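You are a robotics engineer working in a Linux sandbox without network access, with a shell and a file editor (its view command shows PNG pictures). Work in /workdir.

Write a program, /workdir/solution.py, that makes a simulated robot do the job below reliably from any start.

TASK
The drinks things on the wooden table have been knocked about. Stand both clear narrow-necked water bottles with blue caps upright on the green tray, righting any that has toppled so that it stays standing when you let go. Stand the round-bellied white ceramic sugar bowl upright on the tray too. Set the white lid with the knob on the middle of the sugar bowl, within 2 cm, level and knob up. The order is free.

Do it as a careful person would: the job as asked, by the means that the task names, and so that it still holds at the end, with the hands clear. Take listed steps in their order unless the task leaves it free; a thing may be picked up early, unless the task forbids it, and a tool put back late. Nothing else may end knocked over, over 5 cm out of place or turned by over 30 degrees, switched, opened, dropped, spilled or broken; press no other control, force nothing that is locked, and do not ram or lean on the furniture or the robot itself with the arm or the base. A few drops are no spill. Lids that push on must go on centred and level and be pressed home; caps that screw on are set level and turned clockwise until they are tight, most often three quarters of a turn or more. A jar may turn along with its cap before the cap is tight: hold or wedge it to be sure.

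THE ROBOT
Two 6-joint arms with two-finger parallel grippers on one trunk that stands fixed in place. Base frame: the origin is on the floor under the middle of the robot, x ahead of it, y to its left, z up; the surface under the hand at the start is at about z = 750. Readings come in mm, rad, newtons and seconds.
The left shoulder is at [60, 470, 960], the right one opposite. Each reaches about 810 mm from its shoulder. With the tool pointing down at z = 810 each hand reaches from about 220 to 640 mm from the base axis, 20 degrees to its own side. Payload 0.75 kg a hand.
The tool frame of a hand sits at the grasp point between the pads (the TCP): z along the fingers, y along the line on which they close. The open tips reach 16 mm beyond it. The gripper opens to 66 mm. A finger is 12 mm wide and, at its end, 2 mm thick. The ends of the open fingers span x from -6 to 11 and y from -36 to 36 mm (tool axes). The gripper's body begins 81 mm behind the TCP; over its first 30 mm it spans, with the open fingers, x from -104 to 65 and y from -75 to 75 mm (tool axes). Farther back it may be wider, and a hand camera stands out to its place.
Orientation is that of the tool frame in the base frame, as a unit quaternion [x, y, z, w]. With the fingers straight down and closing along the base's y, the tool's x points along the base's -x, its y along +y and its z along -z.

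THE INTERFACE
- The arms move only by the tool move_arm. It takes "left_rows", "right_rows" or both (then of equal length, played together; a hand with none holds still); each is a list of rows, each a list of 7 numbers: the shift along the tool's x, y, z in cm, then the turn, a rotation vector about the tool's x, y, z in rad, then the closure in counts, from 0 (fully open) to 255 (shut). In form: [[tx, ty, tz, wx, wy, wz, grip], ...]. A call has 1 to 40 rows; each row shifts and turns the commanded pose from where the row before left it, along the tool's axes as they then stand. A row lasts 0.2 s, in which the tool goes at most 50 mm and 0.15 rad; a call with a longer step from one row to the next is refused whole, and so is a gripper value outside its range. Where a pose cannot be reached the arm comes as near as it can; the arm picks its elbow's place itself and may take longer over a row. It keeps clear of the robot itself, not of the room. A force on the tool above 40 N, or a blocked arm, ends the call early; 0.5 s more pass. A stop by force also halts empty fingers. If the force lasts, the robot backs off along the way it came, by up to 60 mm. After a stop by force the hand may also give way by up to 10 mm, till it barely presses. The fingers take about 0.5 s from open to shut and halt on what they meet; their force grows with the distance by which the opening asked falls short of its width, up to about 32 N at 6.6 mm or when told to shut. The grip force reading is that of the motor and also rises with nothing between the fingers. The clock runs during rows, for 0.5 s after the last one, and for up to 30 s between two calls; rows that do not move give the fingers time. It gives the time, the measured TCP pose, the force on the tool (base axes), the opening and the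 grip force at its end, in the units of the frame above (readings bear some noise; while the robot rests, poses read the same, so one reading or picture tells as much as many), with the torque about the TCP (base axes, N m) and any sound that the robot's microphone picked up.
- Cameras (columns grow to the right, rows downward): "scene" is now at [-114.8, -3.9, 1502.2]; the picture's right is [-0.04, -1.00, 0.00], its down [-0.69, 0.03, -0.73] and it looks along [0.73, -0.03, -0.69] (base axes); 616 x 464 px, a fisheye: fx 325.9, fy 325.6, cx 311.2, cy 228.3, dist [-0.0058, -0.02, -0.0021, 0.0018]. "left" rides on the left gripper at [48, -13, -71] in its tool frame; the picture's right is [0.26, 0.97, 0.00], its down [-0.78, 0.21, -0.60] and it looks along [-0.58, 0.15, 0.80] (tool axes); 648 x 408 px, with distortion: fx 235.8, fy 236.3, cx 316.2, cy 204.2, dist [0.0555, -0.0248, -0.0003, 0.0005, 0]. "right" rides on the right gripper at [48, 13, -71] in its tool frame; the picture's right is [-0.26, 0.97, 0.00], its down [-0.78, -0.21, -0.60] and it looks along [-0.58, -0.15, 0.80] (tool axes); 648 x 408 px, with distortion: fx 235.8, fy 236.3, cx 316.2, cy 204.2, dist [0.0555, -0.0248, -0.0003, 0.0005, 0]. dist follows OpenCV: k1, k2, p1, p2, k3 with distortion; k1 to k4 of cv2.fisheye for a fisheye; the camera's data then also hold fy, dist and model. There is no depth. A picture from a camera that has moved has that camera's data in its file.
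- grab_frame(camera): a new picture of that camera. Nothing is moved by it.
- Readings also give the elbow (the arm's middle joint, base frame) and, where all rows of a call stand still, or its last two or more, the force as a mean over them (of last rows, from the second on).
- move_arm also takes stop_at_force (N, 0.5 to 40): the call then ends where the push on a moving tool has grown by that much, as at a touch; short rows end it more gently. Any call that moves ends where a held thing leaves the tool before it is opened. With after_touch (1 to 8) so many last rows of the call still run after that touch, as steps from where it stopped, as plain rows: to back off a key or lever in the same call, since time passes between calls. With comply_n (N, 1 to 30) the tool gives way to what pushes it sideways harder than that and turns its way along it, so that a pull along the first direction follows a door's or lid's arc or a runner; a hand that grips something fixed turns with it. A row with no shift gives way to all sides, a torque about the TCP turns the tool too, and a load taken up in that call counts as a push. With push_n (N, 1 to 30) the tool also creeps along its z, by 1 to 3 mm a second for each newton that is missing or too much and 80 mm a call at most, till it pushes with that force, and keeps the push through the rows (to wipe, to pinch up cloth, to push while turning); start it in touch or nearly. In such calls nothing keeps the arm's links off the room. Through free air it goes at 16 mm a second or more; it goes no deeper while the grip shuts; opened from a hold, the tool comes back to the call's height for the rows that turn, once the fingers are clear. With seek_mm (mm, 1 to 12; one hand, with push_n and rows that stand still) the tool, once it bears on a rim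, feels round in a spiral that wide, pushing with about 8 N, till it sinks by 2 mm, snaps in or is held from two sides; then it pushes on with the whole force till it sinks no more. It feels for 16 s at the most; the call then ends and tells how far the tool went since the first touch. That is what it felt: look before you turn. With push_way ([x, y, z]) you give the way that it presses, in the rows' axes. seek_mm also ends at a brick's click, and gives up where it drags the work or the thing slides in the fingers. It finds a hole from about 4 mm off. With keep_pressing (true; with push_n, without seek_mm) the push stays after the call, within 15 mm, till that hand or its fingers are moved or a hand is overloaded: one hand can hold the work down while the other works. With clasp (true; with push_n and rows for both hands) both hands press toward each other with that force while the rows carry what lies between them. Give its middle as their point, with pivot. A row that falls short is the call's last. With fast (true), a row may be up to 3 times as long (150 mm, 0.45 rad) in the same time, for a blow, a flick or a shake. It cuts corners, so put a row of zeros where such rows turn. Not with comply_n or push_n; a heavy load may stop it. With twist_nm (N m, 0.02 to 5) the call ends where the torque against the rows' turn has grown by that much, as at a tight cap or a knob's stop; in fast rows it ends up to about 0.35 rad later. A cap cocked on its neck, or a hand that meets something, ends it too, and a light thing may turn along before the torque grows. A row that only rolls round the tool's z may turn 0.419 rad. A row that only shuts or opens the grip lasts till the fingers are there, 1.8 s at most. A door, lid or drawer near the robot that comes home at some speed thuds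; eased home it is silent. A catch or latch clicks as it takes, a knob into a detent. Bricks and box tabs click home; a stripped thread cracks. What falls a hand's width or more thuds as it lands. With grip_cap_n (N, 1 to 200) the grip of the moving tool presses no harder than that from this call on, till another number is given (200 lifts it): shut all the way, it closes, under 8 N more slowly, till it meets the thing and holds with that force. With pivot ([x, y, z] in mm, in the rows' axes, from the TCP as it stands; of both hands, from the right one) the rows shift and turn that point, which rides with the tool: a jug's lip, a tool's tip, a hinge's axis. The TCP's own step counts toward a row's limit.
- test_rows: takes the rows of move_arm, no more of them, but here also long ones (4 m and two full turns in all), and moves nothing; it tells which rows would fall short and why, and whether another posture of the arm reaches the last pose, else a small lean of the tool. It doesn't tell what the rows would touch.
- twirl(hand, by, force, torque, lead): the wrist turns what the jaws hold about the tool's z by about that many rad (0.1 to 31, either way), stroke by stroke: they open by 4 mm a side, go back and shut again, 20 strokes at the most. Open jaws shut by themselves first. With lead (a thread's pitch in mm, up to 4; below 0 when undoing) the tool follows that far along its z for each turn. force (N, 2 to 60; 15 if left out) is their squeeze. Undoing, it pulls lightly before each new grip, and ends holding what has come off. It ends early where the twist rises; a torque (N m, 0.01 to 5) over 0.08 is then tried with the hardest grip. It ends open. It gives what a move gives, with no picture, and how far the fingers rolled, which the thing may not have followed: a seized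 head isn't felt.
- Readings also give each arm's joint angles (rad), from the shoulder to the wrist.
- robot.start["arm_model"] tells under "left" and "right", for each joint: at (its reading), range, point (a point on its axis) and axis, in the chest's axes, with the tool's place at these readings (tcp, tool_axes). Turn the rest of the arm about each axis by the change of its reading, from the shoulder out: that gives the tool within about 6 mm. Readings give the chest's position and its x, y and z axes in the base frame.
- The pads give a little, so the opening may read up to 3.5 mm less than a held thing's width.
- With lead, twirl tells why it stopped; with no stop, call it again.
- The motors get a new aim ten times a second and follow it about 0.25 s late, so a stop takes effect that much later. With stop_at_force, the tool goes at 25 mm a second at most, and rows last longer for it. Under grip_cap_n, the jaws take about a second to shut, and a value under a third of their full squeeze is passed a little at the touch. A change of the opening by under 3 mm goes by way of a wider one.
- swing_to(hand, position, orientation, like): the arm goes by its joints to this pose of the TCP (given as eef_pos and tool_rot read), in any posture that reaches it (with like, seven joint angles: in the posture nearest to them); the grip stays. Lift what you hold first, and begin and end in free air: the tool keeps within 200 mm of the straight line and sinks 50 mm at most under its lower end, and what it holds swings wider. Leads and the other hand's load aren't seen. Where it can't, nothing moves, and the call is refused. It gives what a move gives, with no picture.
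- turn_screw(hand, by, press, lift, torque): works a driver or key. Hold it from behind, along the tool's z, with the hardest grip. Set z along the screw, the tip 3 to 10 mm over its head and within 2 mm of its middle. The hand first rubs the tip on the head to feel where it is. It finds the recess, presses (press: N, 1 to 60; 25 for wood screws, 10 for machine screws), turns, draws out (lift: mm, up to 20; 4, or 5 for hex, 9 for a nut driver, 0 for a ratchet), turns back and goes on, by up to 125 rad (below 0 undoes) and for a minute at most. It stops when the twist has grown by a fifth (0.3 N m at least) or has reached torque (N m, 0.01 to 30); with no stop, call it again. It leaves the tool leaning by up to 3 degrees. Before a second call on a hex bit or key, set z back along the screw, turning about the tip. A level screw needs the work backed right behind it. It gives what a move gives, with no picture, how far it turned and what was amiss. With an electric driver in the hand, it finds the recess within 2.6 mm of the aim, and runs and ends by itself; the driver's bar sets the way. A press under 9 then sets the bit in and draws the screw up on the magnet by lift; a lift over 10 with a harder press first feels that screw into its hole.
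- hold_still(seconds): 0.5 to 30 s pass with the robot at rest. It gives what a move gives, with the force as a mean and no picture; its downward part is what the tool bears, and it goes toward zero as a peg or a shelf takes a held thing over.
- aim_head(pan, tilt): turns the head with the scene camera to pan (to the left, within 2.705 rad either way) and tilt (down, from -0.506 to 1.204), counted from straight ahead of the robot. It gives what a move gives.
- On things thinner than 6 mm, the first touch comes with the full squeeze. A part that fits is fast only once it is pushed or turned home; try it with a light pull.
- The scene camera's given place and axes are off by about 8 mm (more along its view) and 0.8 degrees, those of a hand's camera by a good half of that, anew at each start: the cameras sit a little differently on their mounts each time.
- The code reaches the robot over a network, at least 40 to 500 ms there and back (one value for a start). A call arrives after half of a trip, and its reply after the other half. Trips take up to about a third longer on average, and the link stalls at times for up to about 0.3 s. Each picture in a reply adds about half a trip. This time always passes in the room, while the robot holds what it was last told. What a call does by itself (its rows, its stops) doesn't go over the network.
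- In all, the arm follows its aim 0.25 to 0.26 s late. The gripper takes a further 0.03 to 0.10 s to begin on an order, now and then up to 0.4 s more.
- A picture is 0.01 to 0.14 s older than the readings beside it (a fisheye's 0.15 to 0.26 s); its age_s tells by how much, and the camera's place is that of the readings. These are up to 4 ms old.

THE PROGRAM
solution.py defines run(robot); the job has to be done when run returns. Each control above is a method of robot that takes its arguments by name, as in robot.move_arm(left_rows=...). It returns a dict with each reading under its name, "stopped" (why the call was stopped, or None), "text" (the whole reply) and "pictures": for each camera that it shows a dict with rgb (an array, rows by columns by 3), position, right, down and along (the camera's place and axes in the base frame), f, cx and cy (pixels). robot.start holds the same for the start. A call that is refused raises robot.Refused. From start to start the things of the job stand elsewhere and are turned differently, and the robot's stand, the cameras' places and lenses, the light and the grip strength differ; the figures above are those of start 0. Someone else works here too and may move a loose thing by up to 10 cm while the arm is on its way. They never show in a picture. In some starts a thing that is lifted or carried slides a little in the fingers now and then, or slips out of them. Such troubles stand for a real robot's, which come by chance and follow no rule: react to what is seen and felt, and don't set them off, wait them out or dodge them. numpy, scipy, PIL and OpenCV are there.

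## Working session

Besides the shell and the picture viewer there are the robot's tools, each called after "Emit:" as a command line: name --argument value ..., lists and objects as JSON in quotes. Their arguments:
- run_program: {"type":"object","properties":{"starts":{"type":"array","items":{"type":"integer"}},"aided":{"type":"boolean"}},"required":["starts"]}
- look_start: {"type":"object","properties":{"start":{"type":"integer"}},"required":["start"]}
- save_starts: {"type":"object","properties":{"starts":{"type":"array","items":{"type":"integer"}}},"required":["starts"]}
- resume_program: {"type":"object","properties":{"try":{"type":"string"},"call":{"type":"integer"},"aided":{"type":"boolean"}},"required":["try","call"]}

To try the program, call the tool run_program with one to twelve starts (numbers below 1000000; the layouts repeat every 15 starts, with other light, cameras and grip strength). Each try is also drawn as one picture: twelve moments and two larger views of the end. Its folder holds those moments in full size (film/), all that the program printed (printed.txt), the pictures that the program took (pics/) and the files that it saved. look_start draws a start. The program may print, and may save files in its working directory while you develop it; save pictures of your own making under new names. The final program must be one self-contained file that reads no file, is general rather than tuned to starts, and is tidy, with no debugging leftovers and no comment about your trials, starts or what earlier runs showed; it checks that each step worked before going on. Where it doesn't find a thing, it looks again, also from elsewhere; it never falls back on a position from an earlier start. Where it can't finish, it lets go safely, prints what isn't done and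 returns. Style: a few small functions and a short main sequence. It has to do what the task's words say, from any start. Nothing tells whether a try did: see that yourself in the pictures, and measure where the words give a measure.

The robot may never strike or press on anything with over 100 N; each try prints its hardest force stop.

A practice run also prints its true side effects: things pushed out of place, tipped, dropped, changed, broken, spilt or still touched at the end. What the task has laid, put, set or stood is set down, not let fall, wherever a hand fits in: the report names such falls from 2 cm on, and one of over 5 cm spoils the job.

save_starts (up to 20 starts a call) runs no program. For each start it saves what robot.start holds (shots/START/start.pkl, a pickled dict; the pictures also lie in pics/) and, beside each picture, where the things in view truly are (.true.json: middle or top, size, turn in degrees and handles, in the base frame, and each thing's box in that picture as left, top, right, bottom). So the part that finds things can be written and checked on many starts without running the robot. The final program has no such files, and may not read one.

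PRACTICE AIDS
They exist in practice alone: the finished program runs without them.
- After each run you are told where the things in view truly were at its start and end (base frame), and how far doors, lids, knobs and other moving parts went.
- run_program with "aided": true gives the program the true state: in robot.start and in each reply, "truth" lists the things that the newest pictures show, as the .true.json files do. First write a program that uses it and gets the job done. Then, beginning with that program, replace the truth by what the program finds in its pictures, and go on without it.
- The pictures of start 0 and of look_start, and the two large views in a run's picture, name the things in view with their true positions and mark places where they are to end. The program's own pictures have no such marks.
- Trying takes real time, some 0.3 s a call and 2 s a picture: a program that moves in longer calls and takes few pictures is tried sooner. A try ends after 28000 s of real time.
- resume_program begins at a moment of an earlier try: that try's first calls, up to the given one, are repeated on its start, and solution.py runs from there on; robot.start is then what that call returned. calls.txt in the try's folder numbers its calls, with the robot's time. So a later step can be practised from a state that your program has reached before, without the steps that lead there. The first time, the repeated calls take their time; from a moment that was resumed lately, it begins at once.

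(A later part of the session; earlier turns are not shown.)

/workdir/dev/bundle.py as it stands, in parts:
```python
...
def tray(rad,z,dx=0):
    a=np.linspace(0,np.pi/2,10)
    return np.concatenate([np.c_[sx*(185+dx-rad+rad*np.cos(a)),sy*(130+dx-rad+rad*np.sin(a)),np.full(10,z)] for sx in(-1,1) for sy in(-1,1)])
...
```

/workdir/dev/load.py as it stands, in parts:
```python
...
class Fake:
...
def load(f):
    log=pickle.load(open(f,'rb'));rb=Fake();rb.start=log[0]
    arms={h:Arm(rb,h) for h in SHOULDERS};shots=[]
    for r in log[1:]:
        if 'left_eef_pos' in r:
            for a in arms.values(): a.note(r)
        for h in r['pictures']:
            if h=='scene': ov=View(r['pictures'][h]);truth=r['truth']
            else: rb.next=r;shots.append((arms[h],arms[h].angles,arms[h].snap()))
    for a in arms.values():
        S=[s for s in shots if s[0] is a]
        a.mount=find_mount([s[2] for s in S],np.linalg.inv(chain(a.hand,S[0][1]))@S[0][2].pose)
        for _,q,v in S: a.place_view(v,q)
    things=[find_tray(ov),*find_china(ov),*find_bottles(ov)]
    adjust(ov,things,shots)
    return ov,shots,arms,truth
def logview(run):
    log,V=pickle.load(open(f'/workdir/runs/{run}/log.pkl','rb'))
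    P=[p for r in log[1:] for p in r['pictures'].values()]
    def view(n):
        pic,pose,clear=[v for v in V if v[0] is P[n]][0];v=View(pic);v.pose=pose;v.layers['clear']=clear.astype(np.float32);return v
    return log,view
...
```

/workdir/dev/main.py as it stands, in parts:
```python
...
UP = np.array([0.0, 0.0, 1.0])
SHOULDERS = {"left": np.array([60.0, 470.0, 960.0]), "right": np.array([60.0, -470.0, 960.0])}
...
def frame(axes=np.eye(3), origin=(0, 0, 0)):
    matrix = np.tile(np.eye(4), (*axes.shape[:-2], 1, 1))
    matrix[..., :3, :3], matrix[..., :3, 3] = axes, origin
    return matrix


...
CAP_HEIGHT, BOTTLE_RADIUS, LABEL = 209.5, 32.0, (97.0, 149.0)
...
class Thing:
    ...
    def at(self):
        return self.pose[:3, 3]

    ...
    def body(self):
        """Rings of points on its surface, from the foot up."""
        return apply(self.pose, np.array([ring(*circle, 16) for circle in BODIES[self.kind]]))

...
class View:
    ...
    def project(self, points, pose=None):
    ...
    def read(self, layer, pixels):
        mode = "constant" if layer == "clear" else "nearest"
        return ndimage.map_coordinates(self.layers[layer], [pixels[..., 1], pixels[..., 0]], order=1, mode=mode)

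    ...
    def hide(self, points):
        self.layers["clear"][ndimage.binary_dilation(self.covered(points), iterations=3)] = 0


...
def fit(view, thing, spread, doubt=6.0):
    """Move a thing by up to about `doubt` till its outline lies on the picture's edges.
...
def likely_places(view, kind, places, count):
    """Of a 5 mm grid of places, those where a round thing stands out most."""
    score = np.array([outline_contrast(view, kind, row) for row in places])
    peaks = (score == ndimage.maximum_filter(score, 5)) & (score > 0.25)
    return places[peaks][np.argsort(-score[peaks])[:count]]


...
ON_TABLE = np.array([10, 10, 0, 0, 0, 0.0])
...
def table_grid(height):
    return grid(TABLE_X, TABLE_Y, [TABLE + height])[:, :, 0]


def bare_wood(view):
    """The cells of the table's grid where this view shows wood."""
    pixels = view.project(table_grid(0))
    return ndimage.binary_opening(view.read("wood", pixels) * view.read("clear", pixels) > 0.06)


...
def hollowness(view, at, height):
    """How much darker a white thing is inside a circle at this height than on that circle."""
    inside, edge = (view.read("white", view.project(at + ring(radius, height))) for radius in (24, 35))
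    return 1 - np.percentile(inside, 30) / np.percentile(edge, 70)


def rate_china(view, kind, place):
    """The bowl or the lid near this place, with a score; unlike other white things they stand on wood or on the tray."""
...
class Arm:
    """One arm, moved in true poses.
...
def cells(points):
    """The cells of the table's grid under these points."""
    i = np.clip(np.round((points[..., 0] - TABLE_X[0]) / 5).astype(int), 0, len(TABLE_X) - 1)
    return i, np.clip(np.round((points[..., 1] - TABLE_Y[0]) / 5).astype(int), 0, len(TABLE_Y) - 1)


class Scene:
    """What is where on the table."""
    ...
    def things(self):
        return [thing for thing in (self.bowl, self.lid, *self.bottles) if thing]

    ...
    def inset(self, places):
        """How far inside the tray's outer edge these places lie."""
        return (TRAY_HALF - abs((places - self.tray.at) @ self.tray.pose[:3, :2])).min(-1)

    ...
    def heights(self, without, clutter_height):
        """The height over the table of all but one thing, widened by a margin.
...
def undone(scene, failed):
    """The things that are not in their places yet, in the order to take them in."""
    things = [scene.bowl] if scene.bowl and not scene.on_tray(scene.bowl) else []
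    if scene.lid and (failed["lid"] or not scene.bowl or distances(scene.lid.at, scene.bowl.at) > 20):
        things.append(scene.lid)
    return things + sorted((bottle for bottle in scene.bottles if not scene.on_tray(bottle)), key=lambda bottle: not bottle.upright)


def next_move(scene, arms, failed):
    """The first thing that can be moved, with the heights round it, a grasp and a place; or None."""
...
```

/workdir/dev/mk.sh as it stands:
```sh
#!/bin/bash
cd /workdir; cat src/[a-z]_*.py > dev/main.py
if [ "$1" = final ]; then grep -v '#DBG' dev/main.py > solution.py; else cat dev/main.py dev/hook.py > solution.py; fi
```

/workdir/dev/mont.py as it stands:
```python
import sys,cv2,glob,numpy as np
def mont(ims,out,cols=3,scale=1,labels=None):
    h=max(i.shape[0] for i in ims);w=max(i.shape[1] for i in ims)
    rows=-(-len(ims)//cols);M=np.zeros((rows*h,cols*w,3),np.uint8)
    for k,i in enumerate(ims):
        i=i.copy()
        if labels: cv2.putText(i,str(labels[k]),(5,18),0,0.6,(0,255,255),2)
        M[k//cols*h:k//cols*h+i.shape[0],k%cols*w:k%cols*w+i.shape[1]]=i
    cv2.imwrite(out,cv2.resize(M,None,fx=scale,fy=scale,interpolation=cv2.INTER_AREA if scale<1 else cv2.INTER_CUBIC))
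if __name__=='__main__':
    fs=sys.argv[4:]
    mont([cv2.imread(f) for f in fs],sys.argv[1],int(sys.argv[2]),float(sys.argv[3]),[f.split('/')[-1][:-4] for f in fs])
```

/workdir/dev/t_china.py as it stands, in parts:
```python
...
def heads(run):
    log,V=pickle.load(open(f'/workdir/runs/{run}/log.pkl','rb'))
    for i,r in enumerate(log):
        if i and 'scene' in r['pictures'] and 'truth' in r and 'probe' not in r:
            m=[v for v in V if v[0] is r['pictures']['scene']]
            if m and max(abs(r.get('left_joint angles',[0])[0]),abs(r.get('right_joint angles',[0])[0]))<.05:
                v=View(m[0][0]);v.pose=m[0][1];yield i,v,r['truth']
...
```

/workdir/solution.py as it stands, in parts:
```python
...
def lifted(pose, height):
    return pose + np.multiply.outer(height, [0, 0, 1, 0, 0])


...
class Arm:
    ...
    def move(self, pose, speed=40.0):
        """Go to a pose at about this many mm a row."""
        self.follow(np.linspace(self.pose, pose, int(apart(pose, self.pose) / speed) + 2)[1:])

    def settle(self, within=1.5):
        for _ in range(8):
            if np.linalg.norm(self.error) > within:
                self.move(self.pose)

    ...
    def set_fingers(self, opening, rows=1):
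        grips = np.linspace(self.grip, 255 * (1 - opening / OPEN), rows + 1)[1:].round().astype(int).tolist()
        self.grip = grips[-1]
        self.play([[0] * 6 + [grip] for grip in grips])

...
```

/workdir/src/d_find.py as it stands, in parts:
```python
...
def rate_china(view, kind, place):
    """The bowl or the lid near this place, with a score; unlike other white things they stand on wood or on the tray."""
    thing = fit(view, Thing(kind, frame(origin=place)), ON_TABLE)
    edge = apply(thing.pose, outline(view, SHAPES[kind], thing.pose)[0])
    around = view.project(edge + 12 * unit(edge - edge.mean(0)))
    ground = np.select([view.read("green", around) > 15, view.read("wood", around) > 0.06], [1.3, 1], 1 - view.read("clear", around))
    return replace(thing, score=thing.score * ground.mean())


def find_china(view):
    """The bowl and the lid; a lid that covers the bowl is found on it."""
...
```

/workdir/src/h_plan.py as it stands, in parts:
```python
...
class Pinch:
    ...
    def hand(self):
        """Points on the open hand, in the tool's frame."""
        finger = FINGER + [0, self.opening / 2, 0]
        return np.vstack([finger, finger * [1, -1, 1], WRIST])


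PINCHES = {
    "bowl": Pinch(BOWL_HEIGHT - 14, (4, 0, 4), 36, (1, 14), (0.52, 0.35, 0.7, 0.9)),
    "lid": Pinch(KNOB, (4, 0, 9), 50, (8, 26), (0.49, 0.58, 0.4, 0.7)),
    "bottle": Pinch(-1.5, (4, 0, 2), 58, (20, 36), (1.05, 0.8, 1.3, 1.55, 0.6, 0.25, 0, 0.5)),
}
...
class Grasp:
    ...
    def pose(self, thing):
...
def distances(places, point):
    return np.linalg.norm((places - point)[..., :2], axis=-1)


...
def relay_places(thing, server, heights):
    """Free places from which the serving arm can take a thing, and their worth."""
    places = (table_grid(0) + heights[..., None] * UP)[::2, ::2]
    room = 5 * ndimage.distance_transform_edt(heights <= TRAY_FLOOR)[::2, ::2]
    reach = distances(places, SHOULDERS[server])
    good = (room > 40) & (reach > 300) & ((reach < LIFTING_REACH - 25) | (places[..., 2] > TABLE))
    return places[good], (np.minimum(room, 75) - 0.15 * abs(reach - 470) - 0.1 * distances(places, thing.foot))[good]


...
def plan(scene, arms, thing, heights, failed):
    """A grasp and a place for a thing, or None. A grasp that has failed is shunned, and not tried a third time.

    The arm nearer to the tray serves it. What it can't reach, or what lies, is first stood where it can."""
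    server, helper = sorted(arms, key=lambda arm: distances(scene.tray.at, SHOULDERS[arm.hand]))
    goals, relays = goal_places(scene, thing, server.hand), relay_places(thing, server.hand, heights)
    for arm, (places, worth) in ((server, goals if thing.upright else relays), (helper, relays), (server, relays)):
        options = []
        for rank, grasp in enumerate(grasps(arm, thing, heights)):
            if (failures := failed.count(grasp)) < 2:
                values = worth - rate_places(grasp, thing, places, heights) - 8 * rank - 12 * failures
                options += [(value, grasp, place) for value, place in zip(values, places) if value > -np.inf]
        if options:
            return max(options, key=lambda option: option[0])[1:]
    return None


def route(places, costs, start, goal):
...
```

```bash
cd /workdir && python - <<'E'
import sys; sys.path.insert(0,'dev'); from sub import *
sub('h_plan.py','''        if options:
            return max(options, key=lambda option: option[0])[1:]
''','''        if options:
            _, grasp, place = max(options, key=lambda option: option[0])
            if worth is goals[1] or not thing.upright or distances(place, thing.at) > 25:
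                return grasp, place
''')
E
dev/mk.sh; cat > dev/t_mc.py <<'E'
from load import *
import copy
RUNS='007_start0 008_start1 010_start2 008_start3 010_start4 010_start5 011_start6 011_start7 012_start8 008_start9 012_start10 009_start11 013_start102 013_start103 013_start104'.split()
rng=np.random.default_rng(int(sys.argv[1]))
for run in RUNS[int(sys.argv[1])%2::2]:
    try: log,view=logview(run)
    except Exception as e: print(run,e);continue
    rb=Fake();rb.start=log[0];A=[Arm(rb,h) for h in SHOULDERS]
    P=[h for r in log[1:] for h in r['pictures']]
    n=[i for i,h in enumerate(P) if h=='scene'][1]
    sc0=Scene(view(n),np.any([bare_wood(view(k)) for k in range(1,7)],0))
    v=view(n)
    for t in sc0.things: v.hide(t.body.reshape(-1,3))
    sc0.wood=sc0.wood|ndimage.binary_dilation(v.read('clear',v.project(table_grid(0)))<.99,iterations=2)
    print(run,[(t.kind,t.at.round().tolist()) for t in [sc0.tray]+sc0.things],flush=True)
    for trial in range(int(sys.argv[2])):
        sc=copy.copy(sc0);sc.bowl,sc.lid=replace(sc0.bowl),replace(sc0.lid);sc.bottles=[replace(b) for b in sc0.bottles]
        t=sc.things[trial%len(sc.things)];H=sc.heights(t,55)
        for _ in range(50):
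            a=rng.uniform(0,6.3);d=rng.uniform(50,100)*np.array([np.cos(a),np.sin(a),0])
            if H[cells(t.body.reshape(-1,3)+d)].max()==0: break
        else: continue
        t.pose=frame(t.pose[:3,:3],t.at+d);where=t.at.round();seq=[]
        for k in range(12):
            F={k:[] for k in PINCHES};m=next_move(sc,A,F)
            if not m: break
            seq.append(m[0].kind[:3]+m[2].arm.hand[0]+('' if sc.inset(m[3])>0 else '~' if m[0].upright else '^'))
            m[0].pose=frame(origin=m[3]+UP*CAP_HEIGHT*(m[0].kind=='bottle'))
        U=undone(sc,F);srv=min(SHOULDERS,key=lambda h:distances(sc.tray.at,SHOULDERS[h]))[0]
        if U or any(s.endswith(srv+'~') for s in seq): print('   ',t.kind,t.upright,where,seq,'UNDONE' if U else '',[u.kind for u in U],flush=True)
E
(timeout 550 python dev/t_mc.py 0 16 > /tmp/mc0.txt 2>&1 &  timeout 550 python dev/t_mc.py 1 16 > /tmp/mc1.txt 2>&1; wait); cat /tmp/mc0.txt /tmp/mc1.txt
```

```text
007_start0 [('tray', [702.0, 208.0, 750.0]), ('bowl', [412.0, 273.0, 750.0]), ('lid', [354.0, 97.0, 750.0]), ('bottle', [316.0, -264.0, 959.0]), ('bottle', [346.0, -153.0, 782.0])]
010_start2 [('tray', [651.0, 155.0, 750.0]), ('bowl', [348.0, 314.0, 750.0]), ('lid', [349.0, 51.0, 750.0]), ('bottle', [286.0, -324.0, 959.0]), ('bottle', [343.0, -201.0, 782.0])]
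010_start4 [('tray', [570.0, 271.0, 750.0]), ('bowl', [312.0, 371.0, 750.0]), ('lid', [348.0, 150.0, 750.0]), ('bottle', [342.0, -100.0, 782.0]), ('bottle', [235.0, -283.0, 959.0])]
011_start6 [('tray', [644.0, 125.0, 750.0]), ('bowl', [379.0, 377.0, 750.0]), ('lid', [348.0, 97.0, 750.0]), ('bottle', [226.0, -199.0, 959.0]), ('bottle', [341.0, -154.0, 782.0])]
012_start8 [('tray', [705.0, 194.0, 750.0]), ('bowl', [310.0, 397.0, 750.0]), ('lid', [402.0, 150.0, 750.0]), ('bottle', [267.0, -201.0, 959.0]), ('bottle', [395.0, -102.0, 782.0])]
012_start10 [('tray', [664.0, 139.0, 750.0]), ('bowl', [317.0, 274.0, 750.0]), ('lid', [353.0, 93.0, 750.0]), ('bottle', [316.0, -192.0, 959.0]), ('bottle', [346.0, -157.0, 782.0])]
013_start102 [('tray', [647.0, 202.0, 750.0]), ('bowl', [263.0, 412.0, 750.0]), ('lid', [341.0, 95.0, 750.0]), ('bottle', [295.0, -134.0, 959.0])]
013_start104 [('tray', [683.0, 208.0, 750.0]), ('bowl', [297.0, 254.0, 750.0]), ('lid', [347.0, 52.0, 750.0]), ('bottle', [298.0, -355.0, 960.0]), ('bottle', [341.0, -199.0, 782.0])]
008_start1 [('tray', [577.0, 229.0, 750.0]), ('bowl', [306.0, 323.0, 750.0]), ('bottle', [279.0, -176.0, 959.0]), ('bottle', [341.0, -152.0, 782.0])]
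Traceback (most recent call last):
  File "/workdir/dev/t_mc.py", line 17, in <module>
    sc=copy.copy(sc0);sc.bowl,sc.lid=replace(sc0.bowl),replace(sc0.lid);sc.bottles=[replace(b) for b in sc0.bottles]
                                                       ~~~~~~~^^^^^^^^^
TypeError: replace() should be called on dataclass instances
```

```bash
cd /workdir && sed -i "s/    print(run,\[(t.kind,t.at.round().tolist())/    if sc0.lid is None: sc0.add(view(1)); sc0.add(view(2))\n    if sc0.lid is None: print(run,'no lid');continue\n&/" dev/t_mc.py && timeout 550 python dev/t_mc.py 1 16 2>&1 | tail -20; grep -n "missing\|survey" runs/008_start1/out.txt runs/008_start1/printed.txt 2>/dev/null | head -5
```

```text
008_start1 [('tray', [577.0, 229.0, 750.0]), ('bowl', [306.0, 323.0, 750.0]), ('lid', [350.0, 98.0, 750.0]), ('bottle', [279.0, -176.0, 959.0]), ('bottle', [341.0, -152.0, 782.0])]
008_start3 [('tray', [677.0, 160.0, 750.0]), ('bowl', [279.0, 212.0, 750.0]), ('lid', [350.0, 46.0, 750.0]), ('bottle', [237.0, -334.0, 960.0]), ('bottle', [340.0, -205.0, 782.0])]
010_start5 [('tray', [602.0, 171.0, 750.0]), ('bowl', [273.0, 259.0, 750.0]), ('lid', [346.0, 43.0, 750.0]), ('bottle', [321.0, -350.0, 960.0]), ('bottle', [335.0, -207.0, 782.0])]
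011_start7 [('tray', [667.0, 205.0, 750.0]), ('bowl', [315.0, 306.0, 750.0]), ('lid', [397.0, 97.0, 750.0]), ('bottle', [267.0, -232.0, 959.0]), ('bottle', [389.0, -152.0, 782.0])]
008_start9 [('tray', [677.0, 223.0, 750.0]), ('bowl', [273.0, 360.0, 750.0]), ('lid', [353.0, 151.0, 750.0]), ('bottle', [273.0, -40.0, 959.0]), ('bottle', [345.0, -100.0, 782.0])]
009_start11 [('tray', [709.0, 215.0, 750.0]), ('bowl', [295.0, 383.0, 750.0]), ('lid', [399.0, 100.0, 750.0]), ('bottle', [364.0, -137.0, 959.0])]
013_start103 [('tray', [584.0, 241.0, 750.0]), ('bowl', [277.0, 333.0, 750.0]), ('lid', [346.0, 145.0, 750.0]), ('bottle', [293.0, -202.0, 960.0]), ('bottle', [337.0, -106.0, 782.0])]
runs/008_start1/out.txt:2:survey tray[578, 230, 750]0.81 bowl[306, 323, 750]0.75 lid[350, 98, 750]0.83 bottle[279, -176, 959]0.96 bottle[341, -152, 782]0.50
runs/008_start1/out.txt:18:survey tray[578, 230, 750]0.78 bowl[513, 349, 750]0.84 lid[350, 98, 750]0.83 bottle[279, -176, 959]0.96 bottle[341, -152, 782]0.52
runs/008_start1/out.txt:24:survey tray[577, 230, 750]0.79 bowl[513, 349, 750]0.85 lid[350, 98, 750]0.83 bottle[279, -175, 959]0.96 bottle[341, -152, 782]0.52
runs/008_start1/out.txt:39:survey tray[578, 230, 750]0.79 bowl[520, 349, 750]0.76 lid[520, 349, 808]0.00 bottle[279, -175, 959]0.96 bottle[341, -152, 782]0.51
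runs/008_start1/out.txt:49:survey tray[577, 230, 750]0.74 bowl[520, 349, 750]0.78 lid[520, 349, 808]0.00 bottle[275, -169, 959]0.96 bottle[341, -152, 782]0.42
```

```bash
cd /workdir && python - <<'E'
import sys; sys.path.insert(0,'dev'); from sub import *
sub('h_plan.py','''            _, grasp, place = max(options, key=lambda option: option[0])
            if worth is goals[1] or not thing.upright or distances(place, thing.at) > 25:
                return grasp, place
''','''            return max(options, key=lambda option: option[0])[1:]
''')
sub('h_plan.py',', (helper, relays), (server, relays)):',', (helper, relays)):')
sub('h_plan.py','0.15 * abs(reach - 470)','0.1 * reach')
E
dev/mk.sh; cat > /tmp/t1.py <<'E'
import sys; sys.path.insert(0,'/workdir/dev')
from load import *
log,view=logview('008_start1')
P=[h for r in log[1:] for h in r['pictures']]
n=[i for i,h in enumerate(P) if h=='scene'][1]
v=view(n)
for kind in ('bowl','lid'):
  for p in likely_places(v,kind,table_grid(0),6):
    a=fit(v,Thing(kind,frame(origin=p)),ON_TABLE);b=rate_china(v,kind,p);print(kind,a.at,round(a.score,2),round(b.score,2),round(hollowness(v,a.at,12),2))
im=v.picture['rgb'][...,::-1]
w=(v.layers['wood']>0.06)[...,None]*np.uint8(255)*np.ones(3,np.uint8)
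mont([im[100:400,100:500],w[100:400,100:500]],'/workdir/v/a.png',2,1.7)
E
python /tmp/t1.py; (timeout 500 python dev/t_mc.py 0 24 > /tmp/mc0.txt 2>&1 &  timeout 500 python dev/t_mc.py 1 24 > /tmp/mc1.txt 2>&1; wait); cat /tmp/mc0.txt /tmp/mc1.txt | cut -c1-150 | grep -v tray
```

```text
bowl [305.6 322.7 750. ] 0.75 0.75 0.26
bowl [301.3 582.6 750. ] 0.35 0.18 0.24
bowl [ 563.4 -123.7  750. ] 0.38 0.26 0.43
bowl [ 321.8 -194.8  750. ] 0.24 0.14 0.25
bowl [ 454.8 -182.6  750. ] 0.24 0.11 0.02
bowl [345.5 -53.9 750. ] 0.28 0.18 0.26
lid [350.1  98.1 750. ] 0.83 0.44 0.04
lid [ 463.8 -290.5  750. ] 0.4 0.17 0.06
lid [ 319.  -193.7  750. ] 0.46 0.17 0.26
lid [371.  -48.1 750. ] 0.26 0.09 0.36
lid [309.5 325.8 750. ] 0.38 0.22 0.39
lid [ 463.2 -182.1  750. ] 0.33 0.16 0.05
```

View /workdir/v/a.png

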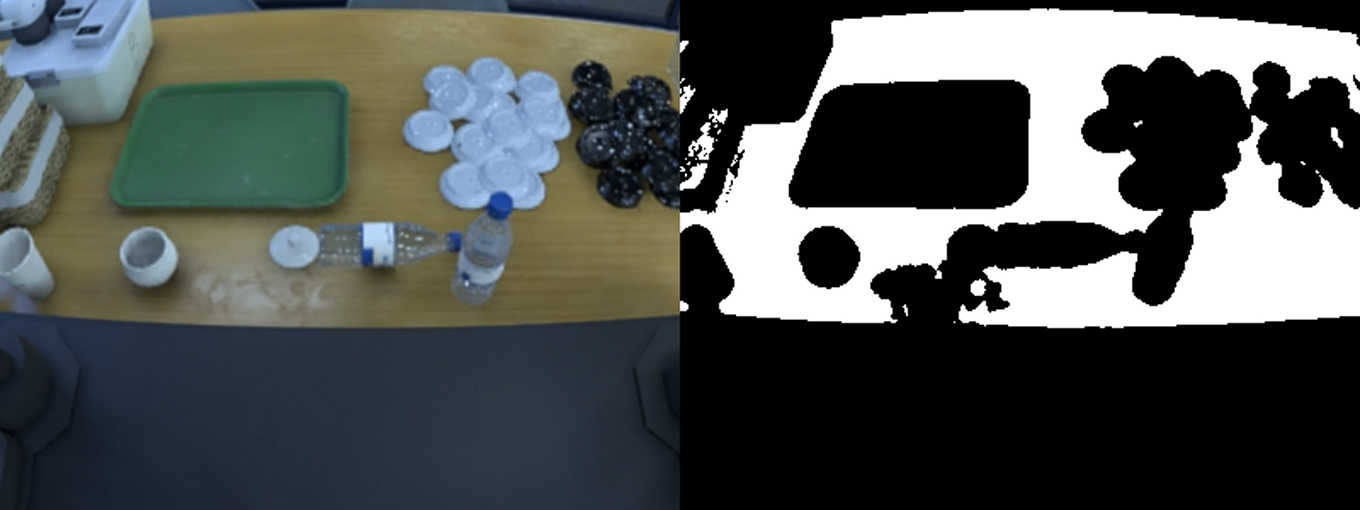

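```bash
cd /workdir && cat dev/t_china3.py; cat /tmp/mc0.txt /tmp/mc1.txt | wc -l
```

```text
from t_china import *
import t_china2
def job(run):
    R=[]
    for tag,gen in (('head',heads(run)),('hand',t_china2.hands(run))):
      for i,v,T in gen:
        T={t['name']:np.array(t['centre']) for t in T if 'centre' in t}
        for t,name in zip(find_china(v),('sugar bowl','sugar bowl lid')):
            if name in T: R.append((tag,name,'none' if t is None else 'ok' if distances(T[name],t.at)<20 else 'WRONG',t and min(t.score,2),run,i))
    return R
if __name__=='__main__':
    runs=[f.split('/')[1] for f in sorted(sum((glob.glob(f'runs/{a}*/log.pkl') for a in sys.argv[1:]),[]))]
    R=sum(Pool(2).map(job,runs),[])
    for k in sorted({r[:3] for r in R}):
        S=[r for r in R if r[:3]==k];print(k,len(S),k[2]!='none' and np.percentile([r[3] for r in S],[0,10,50])*100,[r[4:] for r in S] if k[2]=='WRONG' or k[::2]==('head','none') else '')
15
```

```bash
cd /workdir && cat dev/t_china.py dev/t_china2.py | head -70
```

```text
from load import *
from multiprocessing import Pool
def heads(run):
    log,V=pickle.load(open(f'/workdir/runs/{run}/log.pkl','rb'))
    for i,r in enumerate(log):
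        if i and 'scene' in r['pictures'] and 'truth' in r and 'probe' not in r:
            m=[v for v in V if v[0] is r['pictures']['scene']]
            if m and max(abs(r.get('left_joint angles',[0])[0]),abs(r.get('right_joint angles',[0])[0]))<.05:
                v=View(m[0][0]);v.pose=m[0][1];yield i,v,r['truth']
def around(view,t):
    pts,tan=outline(view,SHAPES[t.kind],t.pose);px=view.project(apply(t.pose,pts));c=px.mean(0)
    out=px+unit(px-c)*4
    return np.mean((view.read('wood',out)>0.06)|(view.read('green',out)>15))
def job(run):
    R=[]
    for i,v,T in heads(run):
        T={t['name']:np.array(t['centre']) for t in T if 'centre' in t}
        for kind,name in (('bowl','sugar bowl'),('lid','sugar bowl lid')):
            for p in likely_places(v,kind,table_grid(0),8):
                t=fit(v,Thing(kind,frame(origin=p)),ON_TABLE)
                near=[n for n in ('sugar bowl','sugar bowl lid') if n in T and distances(T[n],t.at)<(20 if n==name else 80)]
                cov='sugar bowl lid' in T and T['sugar bowl lid'][2]>800
                R.append((run,i,kind,'real' if name in near and not(cov and kind=='lid') else 'other' if near else 'false',cov,t.score,hollowness(v,t.at,65 if kind=='bowl' else 12),around(v,t),t.at))
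    return R
if __name__=='__main__':
    runs=[f.split('/')[1] for f in sorted(glob.glob('runs/009*/log.pkl')+glob.glob('runs/01*/log.pkl'))]
    R=sum(Pool(2).map(job,runs),[])
    for kind in ('bowl','lid'):
        for lab in ('real','other','false'):
            for cov in (False,True):
                A=np.array([r[5:8] for r in R if r[2:5]==(kind,lab,cov) and (lab=='real' or r[5]>.45)])
                if len(A): print(kind,lab,'covered' if cov else '',len(A),'score',np.percentile(A[:,0],[0,50,100])*100,'hollow',np.percentile(A[:,1],[0,50,100])*100,'around',np.percentile(A[:,2],[0,50,100])*100,'prod',np.percentile(A[:,2]*A[:,0],[0,50,100])*100)
from load import *
from multiprocessing import Pool
def heads(run):
    log,V=pickle.load(open(f'/workdir/runs/{run}/log.pkl','rb'))
    for i,r in enumerate(log):
        if i and 'scene' in r['pictures'] and 'truth' in r and 'probe' not in r:
            m=[v for v in V if v[0] is r['pictures']['scene']]
            if m and max(abs(r.get('left_joint angles',[0])[0]),abs(r.get('right_joint angles',[0])[0]))<.05:
                v=View(m[0][0]);v.pose=m[0][1];yield i,v,r['truth']
def hands(run):
    log,V=pickle.load(open(f'/workdir/runs/{run}/log.pkl','rb'))
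    P=[p for r in log[1:] for k,p in r['pictures'].items() if k!='scene'][:6]
    for i,p in enumerate(P):
        m=[v for v in V if v[0] is p and not v[2][50:-50,50:-50].all()][0];v=View(p);v.pose=m[1];v.layers['clear']=m[2].astype(np.float32);yield i,v,log[0]['truth']
heads=hands
def around(view,t):
    pts,tan=outline(view,SHAPES[t.kind],t.pose);px=view.project(apply(t.pose,pts));c=px.mean(0)
    out=view.project(apply(t.pose,pts))+unit(px-c)*max(3,10*view.picture['f']/np.linalg.norm(t.at-view.pose[:3,3]))
    return np.mean((view.read('wood',out)>0.06)|(view.read('green',out)>15)|(view.read('clear',out)<.9))
def job(run):
    R=[]
    for i,v,T in heads(run):
        T={t['name']:np.array(t['centre']) for t in T if 'centre' in t}
        for kind,name in (('bowl','sugar bowl'),('lid','sugar bowl lid')):
            for p in likely_places(v,kind,table_grid(0),8):
                t=fit(v,Thing(kind,frame(origin=p)),ON_TABLE)
                near=[n for n in ('sugar bowl','sugar bowl lid') if n in T and distances(T[n],t.at)<(20 if n==name else 80)]
                cov='sugar bowl lid' in T and T['sugar bowl lid'][2]>800
                R.append((run,i,kind,'real' if name in near and not(cov and kind=='lid') else 'other' if near else 'false',cov,t.score,hollowness(v,t.at,65 if kind=='bowl' else 12),around(v,t),t.at))
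    return R
if __name__=='__main__':
    runs=[f.split('/')[1] for f in sorted(glob.glob('runs/009*/log.pkl')+glob.glob('runs/01*/log.pkl'))]
    R=sum(Pool(2).map(job,runs),[])
    for kind in ('bowl','lid'):
        for lab in ('real','other','false'):
            for cov in (False,True):
                A=np.array([r[5:8] for r in R if r[2:5]==(kind,lab,cov) and (lab=='real' or r[5]>.45)])
                if len(A): print(kind,lab,'covered' if cov else '',len(A),'score',np.percentile(A[:,0],[0,50,100])*100,'hollow',np.percentile(A[:,1],[0,50,100])*100,'around',np.percentile(A[:,2],[0,50,100])*100,'prod',np.percentile(A[:,2]*A[:,0],[0,50,100])*100)
```

```bash
cd /workdir && cat > dev/t_china4.py <<'E'
from load import *
from multiprocessing import Pool
LID={0:(354,97),1:(350,98),2:(349,51),3:(350,46),4:(348,150),5:(346,43),6:(348,97),7:(397,97),8:(402,150),9:(353,151),10:(353,93),11:(399,100),12:(341,95),13:(346,145),14:(347,52)}
def job(run):
    R=[]
    try: log,view=logview(run);view(0)
    except Exception: return R
    lid=np.array([*LID[int(run.split('start')[1])%15],750])
    for n in range(7):
        v=view(n)
        for p in likely_places(v,'lid',table_grid(0),6):
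            a=fit(v,Thing('lid',frame(origin=p)),ON_TABLE);b=rate_china(v,'lid',p)
            if a.score>.45 and hollowness(v,a.at,12)<.25: R.append((run,n,distances(lid,a.at)<20,a.score,b.score/a.score,a.at.round()))
    return R
if __name__=='__main__':
    runs=[f.split('/')[1] for f in sorted(glob.glob('runs/00[7-9]*/log.pkl')+glob.glob('runs/01*/log.pkl'))]
    R=sum(Pool(2).map(job,runs),[])
    for head in (True,False):
      for real in (True,False):
        S=sorted([r for r in R if (r[1]==0)==head and r[2]==real],key=lambda r:r[3]*r[4],reverse=not real)
        print('head' if head else 'hand','real' if real else 'false',len(S))
        for r in S[:8]: print('   ',r[0],r[1],round(r[3],2),round(r[4],2),r[5])
E
timeout 570 python dev/t_china4.py
```

```text
head real 25
    008_start1 0 0.86 0.53 [351.  98. 750.]
    008_start9 0 0.87 0.78 [353. 151. 750.]
    012_start8 0 0.85 0.8 [402. 149. 750.]
    012_start10 0 0.86 0.81 [353.  93. 750.]
    011_start7 0 0.87 0.81 [397.  97. 750.]
    015_start13 0 0.92 0.78 [346. 147. 750.]
    015_start7 0 0.89 0.81 [397.  98. 750.]
    013_start103 0 0.92 0.78 [346. 145. 750.]
head false 42
    007_start0 0 0.54 0.75 [470. 648. 750.]
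    013_start106 0 0.45 0.72 [469. 650. 750.]
    015_start7 0 0.54 0.55 [ 809. -382.  750.]
    011_start7 0 0.53 0.55 [ 810. -383.  750.]
    007_start0 0 0.49 0.56 [ 763. -383.  750.]
    009_start0 0 0.48 0.58 [ 767. -383.  750.]
    014_start12 0 0.61 0.45 [ 759. -191.  750.]
    013_start113 0 0.55 0.48 [ 313. -225.  750.]
hand real 88
    008_start3 4 0.59 0.5 [349.  45. 750.]
    012_start8 5 0.66 0.5 [401. 149. 750.]
    013_start113 5 0.65 0.53 [400. 150. 750.]
    010_start4 5 0.75 0.47 [348. 149. 750.]
    014_start14 6 0.72 0.53 [348.  51. 750.]
    011_start7 5 0.61 0.72 [397.  98. 750.]
    015_start7 5 0.63 0.72 [396.  98. 750.]
    008_start9 5 0.61 0.75 [352. 151. 750.]
hand false 200
    015_start7 6 0.69 0.98 [332. 412. 750.]
    011_start7 6 0.66 0.98 [333. 411. 750.]
    015_start13 6 0.72 0.72 [ 481. -133.  750.]
    010_start2 4 0.69 0.69 [ 624. -175.  750.]
    015_start12 1 0.83 0.53 [ 614. -158.  750.]
    014_start14 1 0.5 0.87 [ 762. -462.  750.]
    013_start106 4 0.56 0.78 [ 547. -335.  750.]
    015_start12 4 0.58 0.74 [ 615. -128.  750.]
```

```bash
cd /workdir && timeout 280 python dev/t_china3.py 008 009 010 011 012 2>&1 | cut -c1-220; python - <<'E'
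import sys; sys.path.insert(0,'dev'); from sub import *
sub('d_find.py','''    ground = np.select([view.read("green", around) > 15, view.read("wood", around) > 0.06], [1.3, 1], 1 - view.read("clear", around))
    return replace(thing, score=thing.score * ground.mean())
''','''    green, wood, clear = (view.read(layer, around) for layer in ("green", "wood", "clear"))
    ground = np.select([green > 15, wood > 0.06, clear < 0.5], [1.3, 1, 1], 0.4 * view.distant)
    return replace(thing, score=thing.score * ground.mean())
''')
sub('d_find.py','''0.4 * view.distant)''','''0.4 if view.picture["model"] == "fisheye" else 0)''')
E
dev/mk.sh; echo; timeout 280 python dev/t_china3.py 008 009 010 011 012 2>&1 | cut -c1-220
```

```text
multiprocessing.pool.RemoteTraceback: 
"""
Traceback (most recent call last):
  File "/workdir/dev/t_china3.py", line 6, in job
    for i,v,T in gen:
                 ^^^
  File "/workdir/dev/t_china2.py", line 14, in hands
    m=[v for v in V if v[0] is p and not v[2][50:-50,50:-50].all()][0];v=View(p);v.pose=m[1];v.layers['clear']=m[2].astype(np.float32);yield i,v,log[0]['truth']
                                                                                                                                                 ~~~~~~^^^^^^^^^
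KeyError: 'truth'
"""

The above exception was the direct cause of the following exception:

Traceback (most recent call last):
  File "/workdir/dev/t_china3.py", line 13, in <module>
    R=sum(Pool(2).map(job,runs),[])
          ~~~~~~~~~~~^^^^^^^^^^
KeyError: 'truth'

multiprocessing.pool.RemoteTraceback: 
"""
Traceback (most recent call last):
  File "/workdir/dev/t_china3.py", line 6, in job
    for i,v,T in gen:
                 ^^^
  File "/workdir/dev/t_china2.py", line 14, in hands
    m=[v for v in V if v[0] is p and not v[2][50:-50,50:-50].all()][0];v=View(p);v.pose=m[1];v.layers['clear']=m[2].astype(np.float32);yield i,v,log[0]['truth']
                                                                                                                                                 ~~~~~~^^^^^^^^^
KeyError: 'truth'
"""

The above exception was the direct cause of the following exception:

Traceback (most recent call last):
  File "/workdir/dev/t_china3.py", line 13, in <module>
    R=sum(Pool(2).map(job,runs),[])
          ~~~~~~~~~~~^^^^^^^^^^
KeyError: 'truth'
```

```bash
cd /workdir && timeout 280 python dev/t_china3.py 009 010 011 012 2>&1 | cut -c1-220; timeout 290 python dev/t_china4.py | head -18
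```

```text
('hand', 'sugar bowl', 'none') 24 False 
('hand', 'sugar bowl', 'ok') 30 [55.1 69.  85.9] 
('hand', 'sugar bowl lid', 'WRONG') 1 [64.8 64.8 64.8] [('011_start7', 5)]
('hand', 'sugar bowl lid', 'none') 30 False 
('hand', 'sugar bowl lid', 'ok') 23 [55.8 62.2 79.8] 
('head', 'sugar bowl', 'WRONG') 6 [56.5 57.4 60.7] [('010_start2', 72), ('010_start4', 66), ('010_start5', 69), ('011_start7', 68), ('012_start10', 63), ('012_start8', 61)]
('head', 'sugar bowl', 'none') 2 False [('011_start6', 66), ('012_start8', 136)]
('head', 'sugar bowl', 'ok') 95 [63.8 76.4 98.6] 
('head', 'sugar bowl lid', 'none') 1 False [('012_start8', 136)]
('head', 'sugar bowl lid', 'ok') 102 [ 74.6  77.3 200. ] 
head real 25
    008_start1 0 0.86 0.72 [351.  98. 750.]
    012_start8 0 0.85 0.88 [402. 149. 750.]
    008_start9 0 0.87 0.87 [353. 151. 750.]
    012_start10 0 0.86 0.89 [353.  93. 750.]
    009_start11 0 0.83 0.92 [399. 100. 750.]
    011_start7 0 0.87 0.89 [397.  97. 750.]
    015_start7 0 0.89 0.89 [397.  98. 750.]
    014_start12 0 0.89 0.89 [344.  94. 750.]
head false 42
    007_start0 0 0.54 0.85 [470. 648. 750.]
    014_start12 0 0.61 0.67 [ 759. -191.  750.]
    012_start10 0 0.6 0.66 [ 767. -195.  750.]
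    015_start7 0 0.67 0.59 [ 671. -134.  750.]
    015_start7 0 0.54 0.73 [ 809. -382.  750.]
    013_start111 0 0.58 0.67 [ 764. -186.  750.]
    011_start7 0 0.66 0.59 [ 672. -134.  750.]
    008_start3 0 0.58 0.66 [ 763. -241.  750.]
```

```bash
cd /workdir && grep -n "ground" src/d_find.py && cat > /tmp/t2.py <<'E'
import sys; sys.path.insert(0,'/workdir/dev')
from t_china import *
for run,k in [('010_start2', 72), ('010_start4', 66), ('011_start7', 68)]:
    for i,v,T in heads(run):
        if i==k: print(run,[(t['name'],t['centre']) for t in T if 'bowl' in t['name']],[t and (t.at,round(t.score,2)) for t in find_china(v)])
E
python /tmp/t2.py
```

```text
54:    ground = np.select([green > 15, wood > 0.06, clear < 0.5], [1.3, 1, 1], 0.4 if view.picture["model"] == "fisheye" else 0)
55:    return replace(thing, score=thing.score * ground.mean())
010_start2 [('sugar bowl', [577.0, 265.0, 812.0]), ('sugar bowl lid', [351.0, 48.0, 768.0])] [(array([599.6, 280.5, 750. ]), np.float64(0.65)), (array([348.6,  51. , 750. ]), np.float64(0.86))]
010_start4 [('sugar bowl', [510.0, 386.0, 812.0]), ('sugar bowl lid', [351.0, 148.0, 768.0])] [(array([528.6, 402.9, 750. ]), np.float64(0.64)), (array([348.6, 149.9, 750. ]), np.float64(0.81))]
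011_start7 [('sugar bowl', [596.0, 330.0, 818.0]), ('sugar bowl lid', [401.0, 98.0, 768.0])] [(array([623.1, 343.2, 750. ]), np.float64(0.6)), (array([397.2,  97.4, 750. ]), np.float64(0.77))]
```

```bash
cd /workdir && python - <<'E'
import sys; sys.path.insert(0,'dev'); from sub import *
sub('d_find.py','''    ground = np.select([green > 15, wood > 0.06, clear < 0.5], [1.3, 1, 1], 0.4 if view.picture["model"] == "fisheye" else 0)
''','''    glare = 0.4 if view.picture["model"] == "fisheye" else 0  # the head may see the wood shine white
    ground = np.select([green > 15, (wood > 0.06) | (clear < 0.5)], [1.3, 1], glare)
''')
E
dev/mk.sh; cat > dev/exp_sag.py <<'E'

_pick, _undone = pick, undone
def undone(scene, failed): return [t for t in _undone(scene, failed) if t.kind != 'bottle']
def pick(grasp, thing):
    held = _pick(grasp, thing); arm = grasp.arm
    if thing.kind == 'bowl':
        slid = 16 if thing.at[1] > 340 else 9 if thing.at[1] > 300 else 19
        base = arm.pose; arm.set_fingers(arm.opening + 7); arm.move(lifted(base, slid)); arm.settle(); arm.set_fingers(0)
        arm.trail = []; print('Slid', slid, arm.opening)
    return held
E
cat dev/exp_sag.py >> solution.py; python -m py_compile solution.py
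```

```text
(no output)
```

Emit:
run_program --starts '[4,2,10]' --aided true

```text
start 4: the program ran to its end; ended at 347 s after 157 calls; force stops 0; side effects: none; picture: runs/016_start4/film.png
truly, at the start (base frame, mm): water bottle middle [340.0, 0.0, 782.0], turned 1.0 degrees; canteen tray top [576.0, 266.0, 754.0], turned -88.0 degrees; water bottle middle [235.0, -287.0, 856.0], turned 144.0 degrees; sugar bowl middle [316.0, 372.0, 782.0], turned -84.0 degrees; sugar bowl lid middle [351.0, 148.0, 768.0], turned -90.0 degrees; lid middle [343.0, -103.0, 782.0], turned 1.0 degrees; cup lid middle [478.0, -140.0, 765.0], turned -68.0 degrees; cup lid middle [478.0, -140.0, 759.0], turned 75.0 degrees; cup lid middle [481.0, -202.0, 782.0], turned -161.0 degrees; paper cup middle [270.0, 590.0, 805.0], turned -110.0 degrees; near box clip middle [624.0, 652.0, 911.0], turned to -0.0 degrees (shut 0.0, open 100.0); small basket lid middle [500.0, 796.0, 1036.0], turned -88.0 degrees; cup lid middle [478.0, -235.0, 759.0], turned 123.0 degrees; cup lid middle [567.0, -166.0, 771.0], turned -166.0 degrees; cup lid middle [609.0, -83.0, 765.0], turned -143.0 degrees; small lidded basket middle [500.0, 796.0, 992.0], turned -88.0 degrees
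truly, at the end (base frame, mm): water bottle middle [340.0, 0.0, 782.0], turned 1.0 degrees; canteen tray top [576.0, 266.0, 754.0], turned -88.0 degrees; water bottle middle [235.0, -287.0, 856.0], turned 144.0 degrees; sugar bowl middle [520.0, 389.0, 786.0], turned -75.0 degrees; sugar bowl lid middle [521.0, 389.0, 830.0], turned -54.0 degrees; lid middle [235.0, -287.0, 960.0], turned 144.0 degrees; paper cup middle [270.0, 590.0, 805.0], turned -110.0 degrees; small basket lid middle [500.0, 796.0, 1036.0], turned -88.0 degrees; cup lid middle [478.0, -435.0, 765.0], turned -110.0 degrees; cup lid middle [507.0, -528.0, 782.0], turned -75.0 degrees; cup lid middle [478.0, -435.0, 759.0], turned -83.0 degrees; small lidded basket middle [500.0, 796.0, 992.0], turned -88.0 degrees; cup lid middle [478.0, -551.0, 759.0], turned -41.0 degrees; cup lid middle [560.0, -460.0, 801.0], turned -154.0 degrees; medium basket lid middle [500.0, 788.0, 948.0], turned -94.0 degrees; cup lid middle [558.0, -406.0, 783.0], turned 76.0 degrees
truly, parts that move: near box clip turns from 0 (shut) to 100 (open) degrees: -0 at the start, -0 to -0 on the way, -0 at the end
moves|['bowll', 'lidl']|Slid 16 6.2

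start 2: the program ran to its end; ended at 336 s after 157 calls; force stops 0; side effects: none; picture: runs/016_start2/film.png
truly, at the start (base frame, mm): water bottle middle [340.0, -100.0, 782.0], turned 1.0 degrees; canteen tray top [656.0, 150.0, 754.0], turned 97.0 degrees; water bottle middle [284.0, -326.0, 856.0], turned 179.0 degrees; sugar bowl middle [353.0, 312.0, 782.0], turned 93.0 degrees; sugar bowl lid middle [351.0, 48.0, 768.0], turned -90.0 degrees; lid middle [284.0, -326.0, 960.0], turned 179.0 degrees; lid middle [343.0, -203.0, 782.0], turned 1.0 degrees; paper cup middle [270.0, 490.0, 805.0], turned -110.0 degrees; cup lid middle [478.0, -240.0, 765.0], turned -68.0 degrees; cup lid middle [478.0, -240.0, 759.0], turned 75.0 degrees; cup lid middle [481.0, -302.0, 782.0], turned -161.0 degrees; cup lid middle [478.0, -335.0, 759.0], turned 123.0 degrees
truly, at the end (base frame, mm): water bottle middle [340.0, -100.0, 782.0], turned 1.0 degrees; canteen tray top [656.0, 150.0, 754.0], turned 97.0 degrees; water bottle middle [284.0, -326.0, 856.0], turned 179.0 degrees; sugar bowl middle [584.0, 266.0, 786.0], turned 98.0 degrees; sugar bowl lid middle [584.0, 265.0, 830.0], turned -58.0 degrees; lid middle [284.0, -326.0, 960.0], turned 179.0 degrees; small basket lid middle [500.0, 696.0, 1036.0], turned -88.0 degrees; paper cup middle [270.0, 490.0, 805.0], turned -110.0 degrees; small lidded basket middle [500.0, 696.0, 992.0], turned -88.0 degrees; medium basket lid middle [500.0, 688.0, 948.0], turned -94.0 degrees; paper cup middle [250.0, 650.0, 805.0], turned -90.0 degrees; medium lidded basket middle [500.0, 688.0, 898.0], turned -94.0 degrees; cup lid middle [478.0, -535.0, 765.0], turned -110.0 degrees; near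 box clip middle [624.0, 552.0, 911.0], turned to -0.0 degrees (shut 0.0, open 100.0); cup lid middle [478.0, -535.0, 759.0], turned -83.0 degrees; large basket lid middle [500.0, 680.0, 849.0], turned -87.0 degrees
truly, parts that move: near box clip turns from 0 (shut) to 100 (open) degrees: -0 at the start, -0 to -0 on the way, -0 at the end
moves|['bowll', 'lidl']|Slid 9 5.4

start 10: the program ran to its end; ended at 345 s after 167 calls; force stops 0; side effects: none; picture: runs/016_start10/film.png
truly, at the start (base frame, mm): water bottle middle [343.0, -49.0, 782.0], turned 2.0 degrees; canteen tray top [664.0, 148.0, 754.0], turned -7.0 degrees; water bottle middle [318.0, -188.0, 856.0], turned -96.0 degrees; sugar bowl middle [315.0, 279.0, 782.0], turned 28.0 degrees; sugar bowl lid middle [351.0, 98.0, 768.0], turned -90.0 degrees; lid middle [318.0, -188.0, 960.0], turned -96.0 degrees; lid middle [347.0, -153.0, 782.0], turned 2.0 degrees; near box clip middle [624.0, 602.0, 911.0], turned to -0.0 degrees (shut 0.0, open 100.0); paper cup middle [270.0, 540.0, 805.0], turned -110.0 degrees; cup lid middle [478.0, -190.0, 765.0], turned -68.0 degrees; cup lid middle [478.0, -190.0, 759.0], turned 75.0 degrees; canteen tray middle [664.0, 148.0, 761.0], turned -7.0 degrees; power bank middle [772.0, 512.0, 930.0], turned -163.0 degrees; cup lid middle [481.0, -252.0, 782.0], turned -161.0 degrees; cup lid middle [478.0, -285.0, 759.0], turned 123.0 degrees; small basket lid middle [500.0, 746.0, 1036.0], turned -88.0 degrees
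truly, at the end (base frame, mm): water bottle middle [343.0, -49.0, 782.0], turned 2.0 degrees; canteen tray top [664.0, 148.0, 754.0], turned -7.0 degrees; water bottle middle [318.0, -188.0, 856.0], turned -96.0 degrees; sugar bowl middle [562.0, 227.0, 786.0], turned 33.0 degrees; sugar bowl lid middle [562.0, 226.0, 830.0], turned -67.0 degrees; lid middle [318.0, -188.0, 960.0], turned -96.0 degrees; paper cup middle [270.0, 540.0, 805.0], turned -110.0 degrees; small basket lid middle [500.0, 746.0, 1036.0], turned -88.0 degrees; small lidded basket middle [500.0, 746.0, 992.0], turned -88.0 degrees; medium basket lid middle [500.0, 738.0, 948.0], turned -94.0 degrees; cup lid middle [478.0, -485.0, 765.0], turned -110.0 degrees; cup lid middle [478.0, -485.0, 759.0], turned -83.0 degrees; paper cup middle [250.0, 700.0, 805.0], turned -90.0 degrees; cup lid middle [507.0, -578.0, 782.0], turned -75.0 degrees; cup lid middle [560.0, -510.0, 801.0], turned -154.0 degrees; medium lidded basket middle [500.0, 738.0, 898.0], turned -94.0 degrees
truly, parts that move: near box clip turns from 0 (shut) to 100 (open) degrees: -0 at the start, -0 to -0 on the way, -0 at the end
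moves|['bowll', 'lidl']|Slid 19 5.4
```

```bash
cd /workdir && dev/mk.sh && for s in 4 2 10; do echo == $s; sed -n '/^move bowl/,/^survey/p' runs/016_start$s/out.txt | cut -c1-130 | grep -v "see "; done
```

```text
== 4
move bowl left pitch 0.35 side 1 to [500. 390. 754.]
  gripped 4.6 err [-0.2  0.9  0.1]
Slid 16 6.2
  path: lift 22.0 unreachable 0 n 20
    carry 6.2 [-0.3  1.1  0.9] F [ -3.   1. -10.] D 229.0 sag 21
    carry 5.0 [-1.6  1.1  0.1] F [-13.   3.  -2.] D 262.0 sag 33
    carry 5.0 [ 0.3 -0.7 -0.8] F [-14.   0.  -3.] D 297.0 sag 33
    carry 5.0 [ 0.1 -1.  -1.9] F [-16.   1.  -4.] D 324.0 sag 33
    carry 5.0 [0.5 0.2 0.6] F [-14.   3.  -2.] D 352.0 sag 33
    carry 5.0 [-0.   0.1 -1. ] F [-16.   2.  -2.] D 380.0 sag 33
    carry 5.0 [-0.2  0.3 -0. ] F [-16.   2.  -3.] D 399.0 sag 36
    carry 5.0 [ 0.8 -0.3 -0.5] F [-18.   1.  -3.] D 416.0 sag 33
  tray [-0.2  0.7  0. ] 0.74 0.7392129173012314
    down [-0.5 -0.6 -0.2 -0.5  0.8  3.6  6.5  9.1  7.2  6.5  8.2 12.3] [ 2.   5.5 12.3]
    released [ 0.2 -0.4 -0. ]
survey tray[569, 271, 750]0.73 bowl[516, 394, 750]1.17 lid[348, 150, 750]0.81 bottle[341, -100, 782]0.94 bottle[235, -283, 959]0.9
== 2
move bowl left pitch 0.35 side 1 to [570. 270. 754.]
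  gripped 4.8 err [-0.5 -0.5 -1.1]
Slid 9 5.4
  path: lift 22.0 unreachable 0 n 23
    carry 5.4 [-0.5 -1.  -0.7] F [ -2.   1. -14.] D 290.0 sag 14
    carry 5.3 [ 0.6 -0.6 -1.2] F [-13.   6.  -1.] D 336.0 sag 14
    carry 5.3 [0.8 0.1 0.1] F [-14.   6.  -1.] D 369.0 sag 14
    carry 5.3 [ 0.5 -1.7 -0.5] F [-16.   7.  -1.] D 398.0 sag 14
    carry 5.3 [ 0.6 -0.1 -0.4] F [-17.   6.  -0.] D 424.0 sag 14
    carry 5.3 [-0.1  0.4 -2.3] F [-19.   5.  -2.] D 451.0 sag 14
    carry 5.3 [-1.8  0.2  0.2] F [-20.   6.  -2.] D 478.0 sag 14
    carry 5.3 [1.4 0.2 0.2] F [-21.   6.  -2.] D 495.0 sag 14
    carry 5.3 [-1.5 -0.9 -0. ] F [-22.   6.  -2.] D 512.0 sag 14
  tray [0.4 0.5 0. ] 0.81 0.8055934230814171
    down [ 0.8  1.4  1.4  1.2  0.3  3.5  6.3  8.9 12.8] [ 0.5  4.7 12.8]
    released [-0.  -0.8 -0.4]
survey tray[651, 155, 750]0.86 bowl[583, 273, 750]1.05 lid[349, 51, 750]0.86 bottle[286, -324, 960]0.97 bottle[343, -201, 782]0.76
== 10
move bowl left pitch 0.35 side 1 to [550. 220. 754.]
  gripped 4.2 err [-0.1 -0.4 -1. ]
Slid 19 5.4
  path: lift 22.0 unreachable 0 n 24
    carry 5.5 [1.6 1.7 2.3] F [-8.  8. 16.] D 286.0 sag 21
    carry 4.0 [-1.6 -5.2 -7.4] F [-12.   5.   2.] D 315.0 sag 33
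    carry 3.6 [ 1.4 -0.  -1.2] F [-12.   5.  -1.] D 350.0 sag 39
    carry 3.6 [-5.1  0.1 -0. ] F [-12.   7.  -2.] D 390.0 sag 39
    carry 3.6 [-0.8 -0.1 -0.3] F [-13.   7.  -2.] D 426.0 sag 39
    carry 3.6 [-1.6 -0.6 -1.8] F [-13.   7.  -2.] D 454.0 sag 39
    carry 3.6 [ 0.6 -0.3  0.3] F [-10.   5.   1.] D 479.0 sag 39
    carry 3.6 [ 0.5  0.2 -0.5] F [-6.  2.  1.] D 504.0 sag 39
    carry 3.6 [ 0.8 -1.  -0.6] F [-18.   7.  -2.] D 519.0 sag 39
  tray [0.2 0.9 0. ] 0.77 0.7675339608090269
    down [-0.8 -0.3  1.4  0.8  3.9  6.1  9.3 12.8 14.9 10.1 11.2 15.  18.3 23.2] [ 4.2  8.8 23.2]
    released [ 0.3  0.2 -0.4]
survey tray[664, 139, 750]0.84 bowl[567, 221, 750]1.04 lid[353, 94, 750]0.76 bottle[316, -192, 959]0.94 bottle[346, -158, 782]0.40
```

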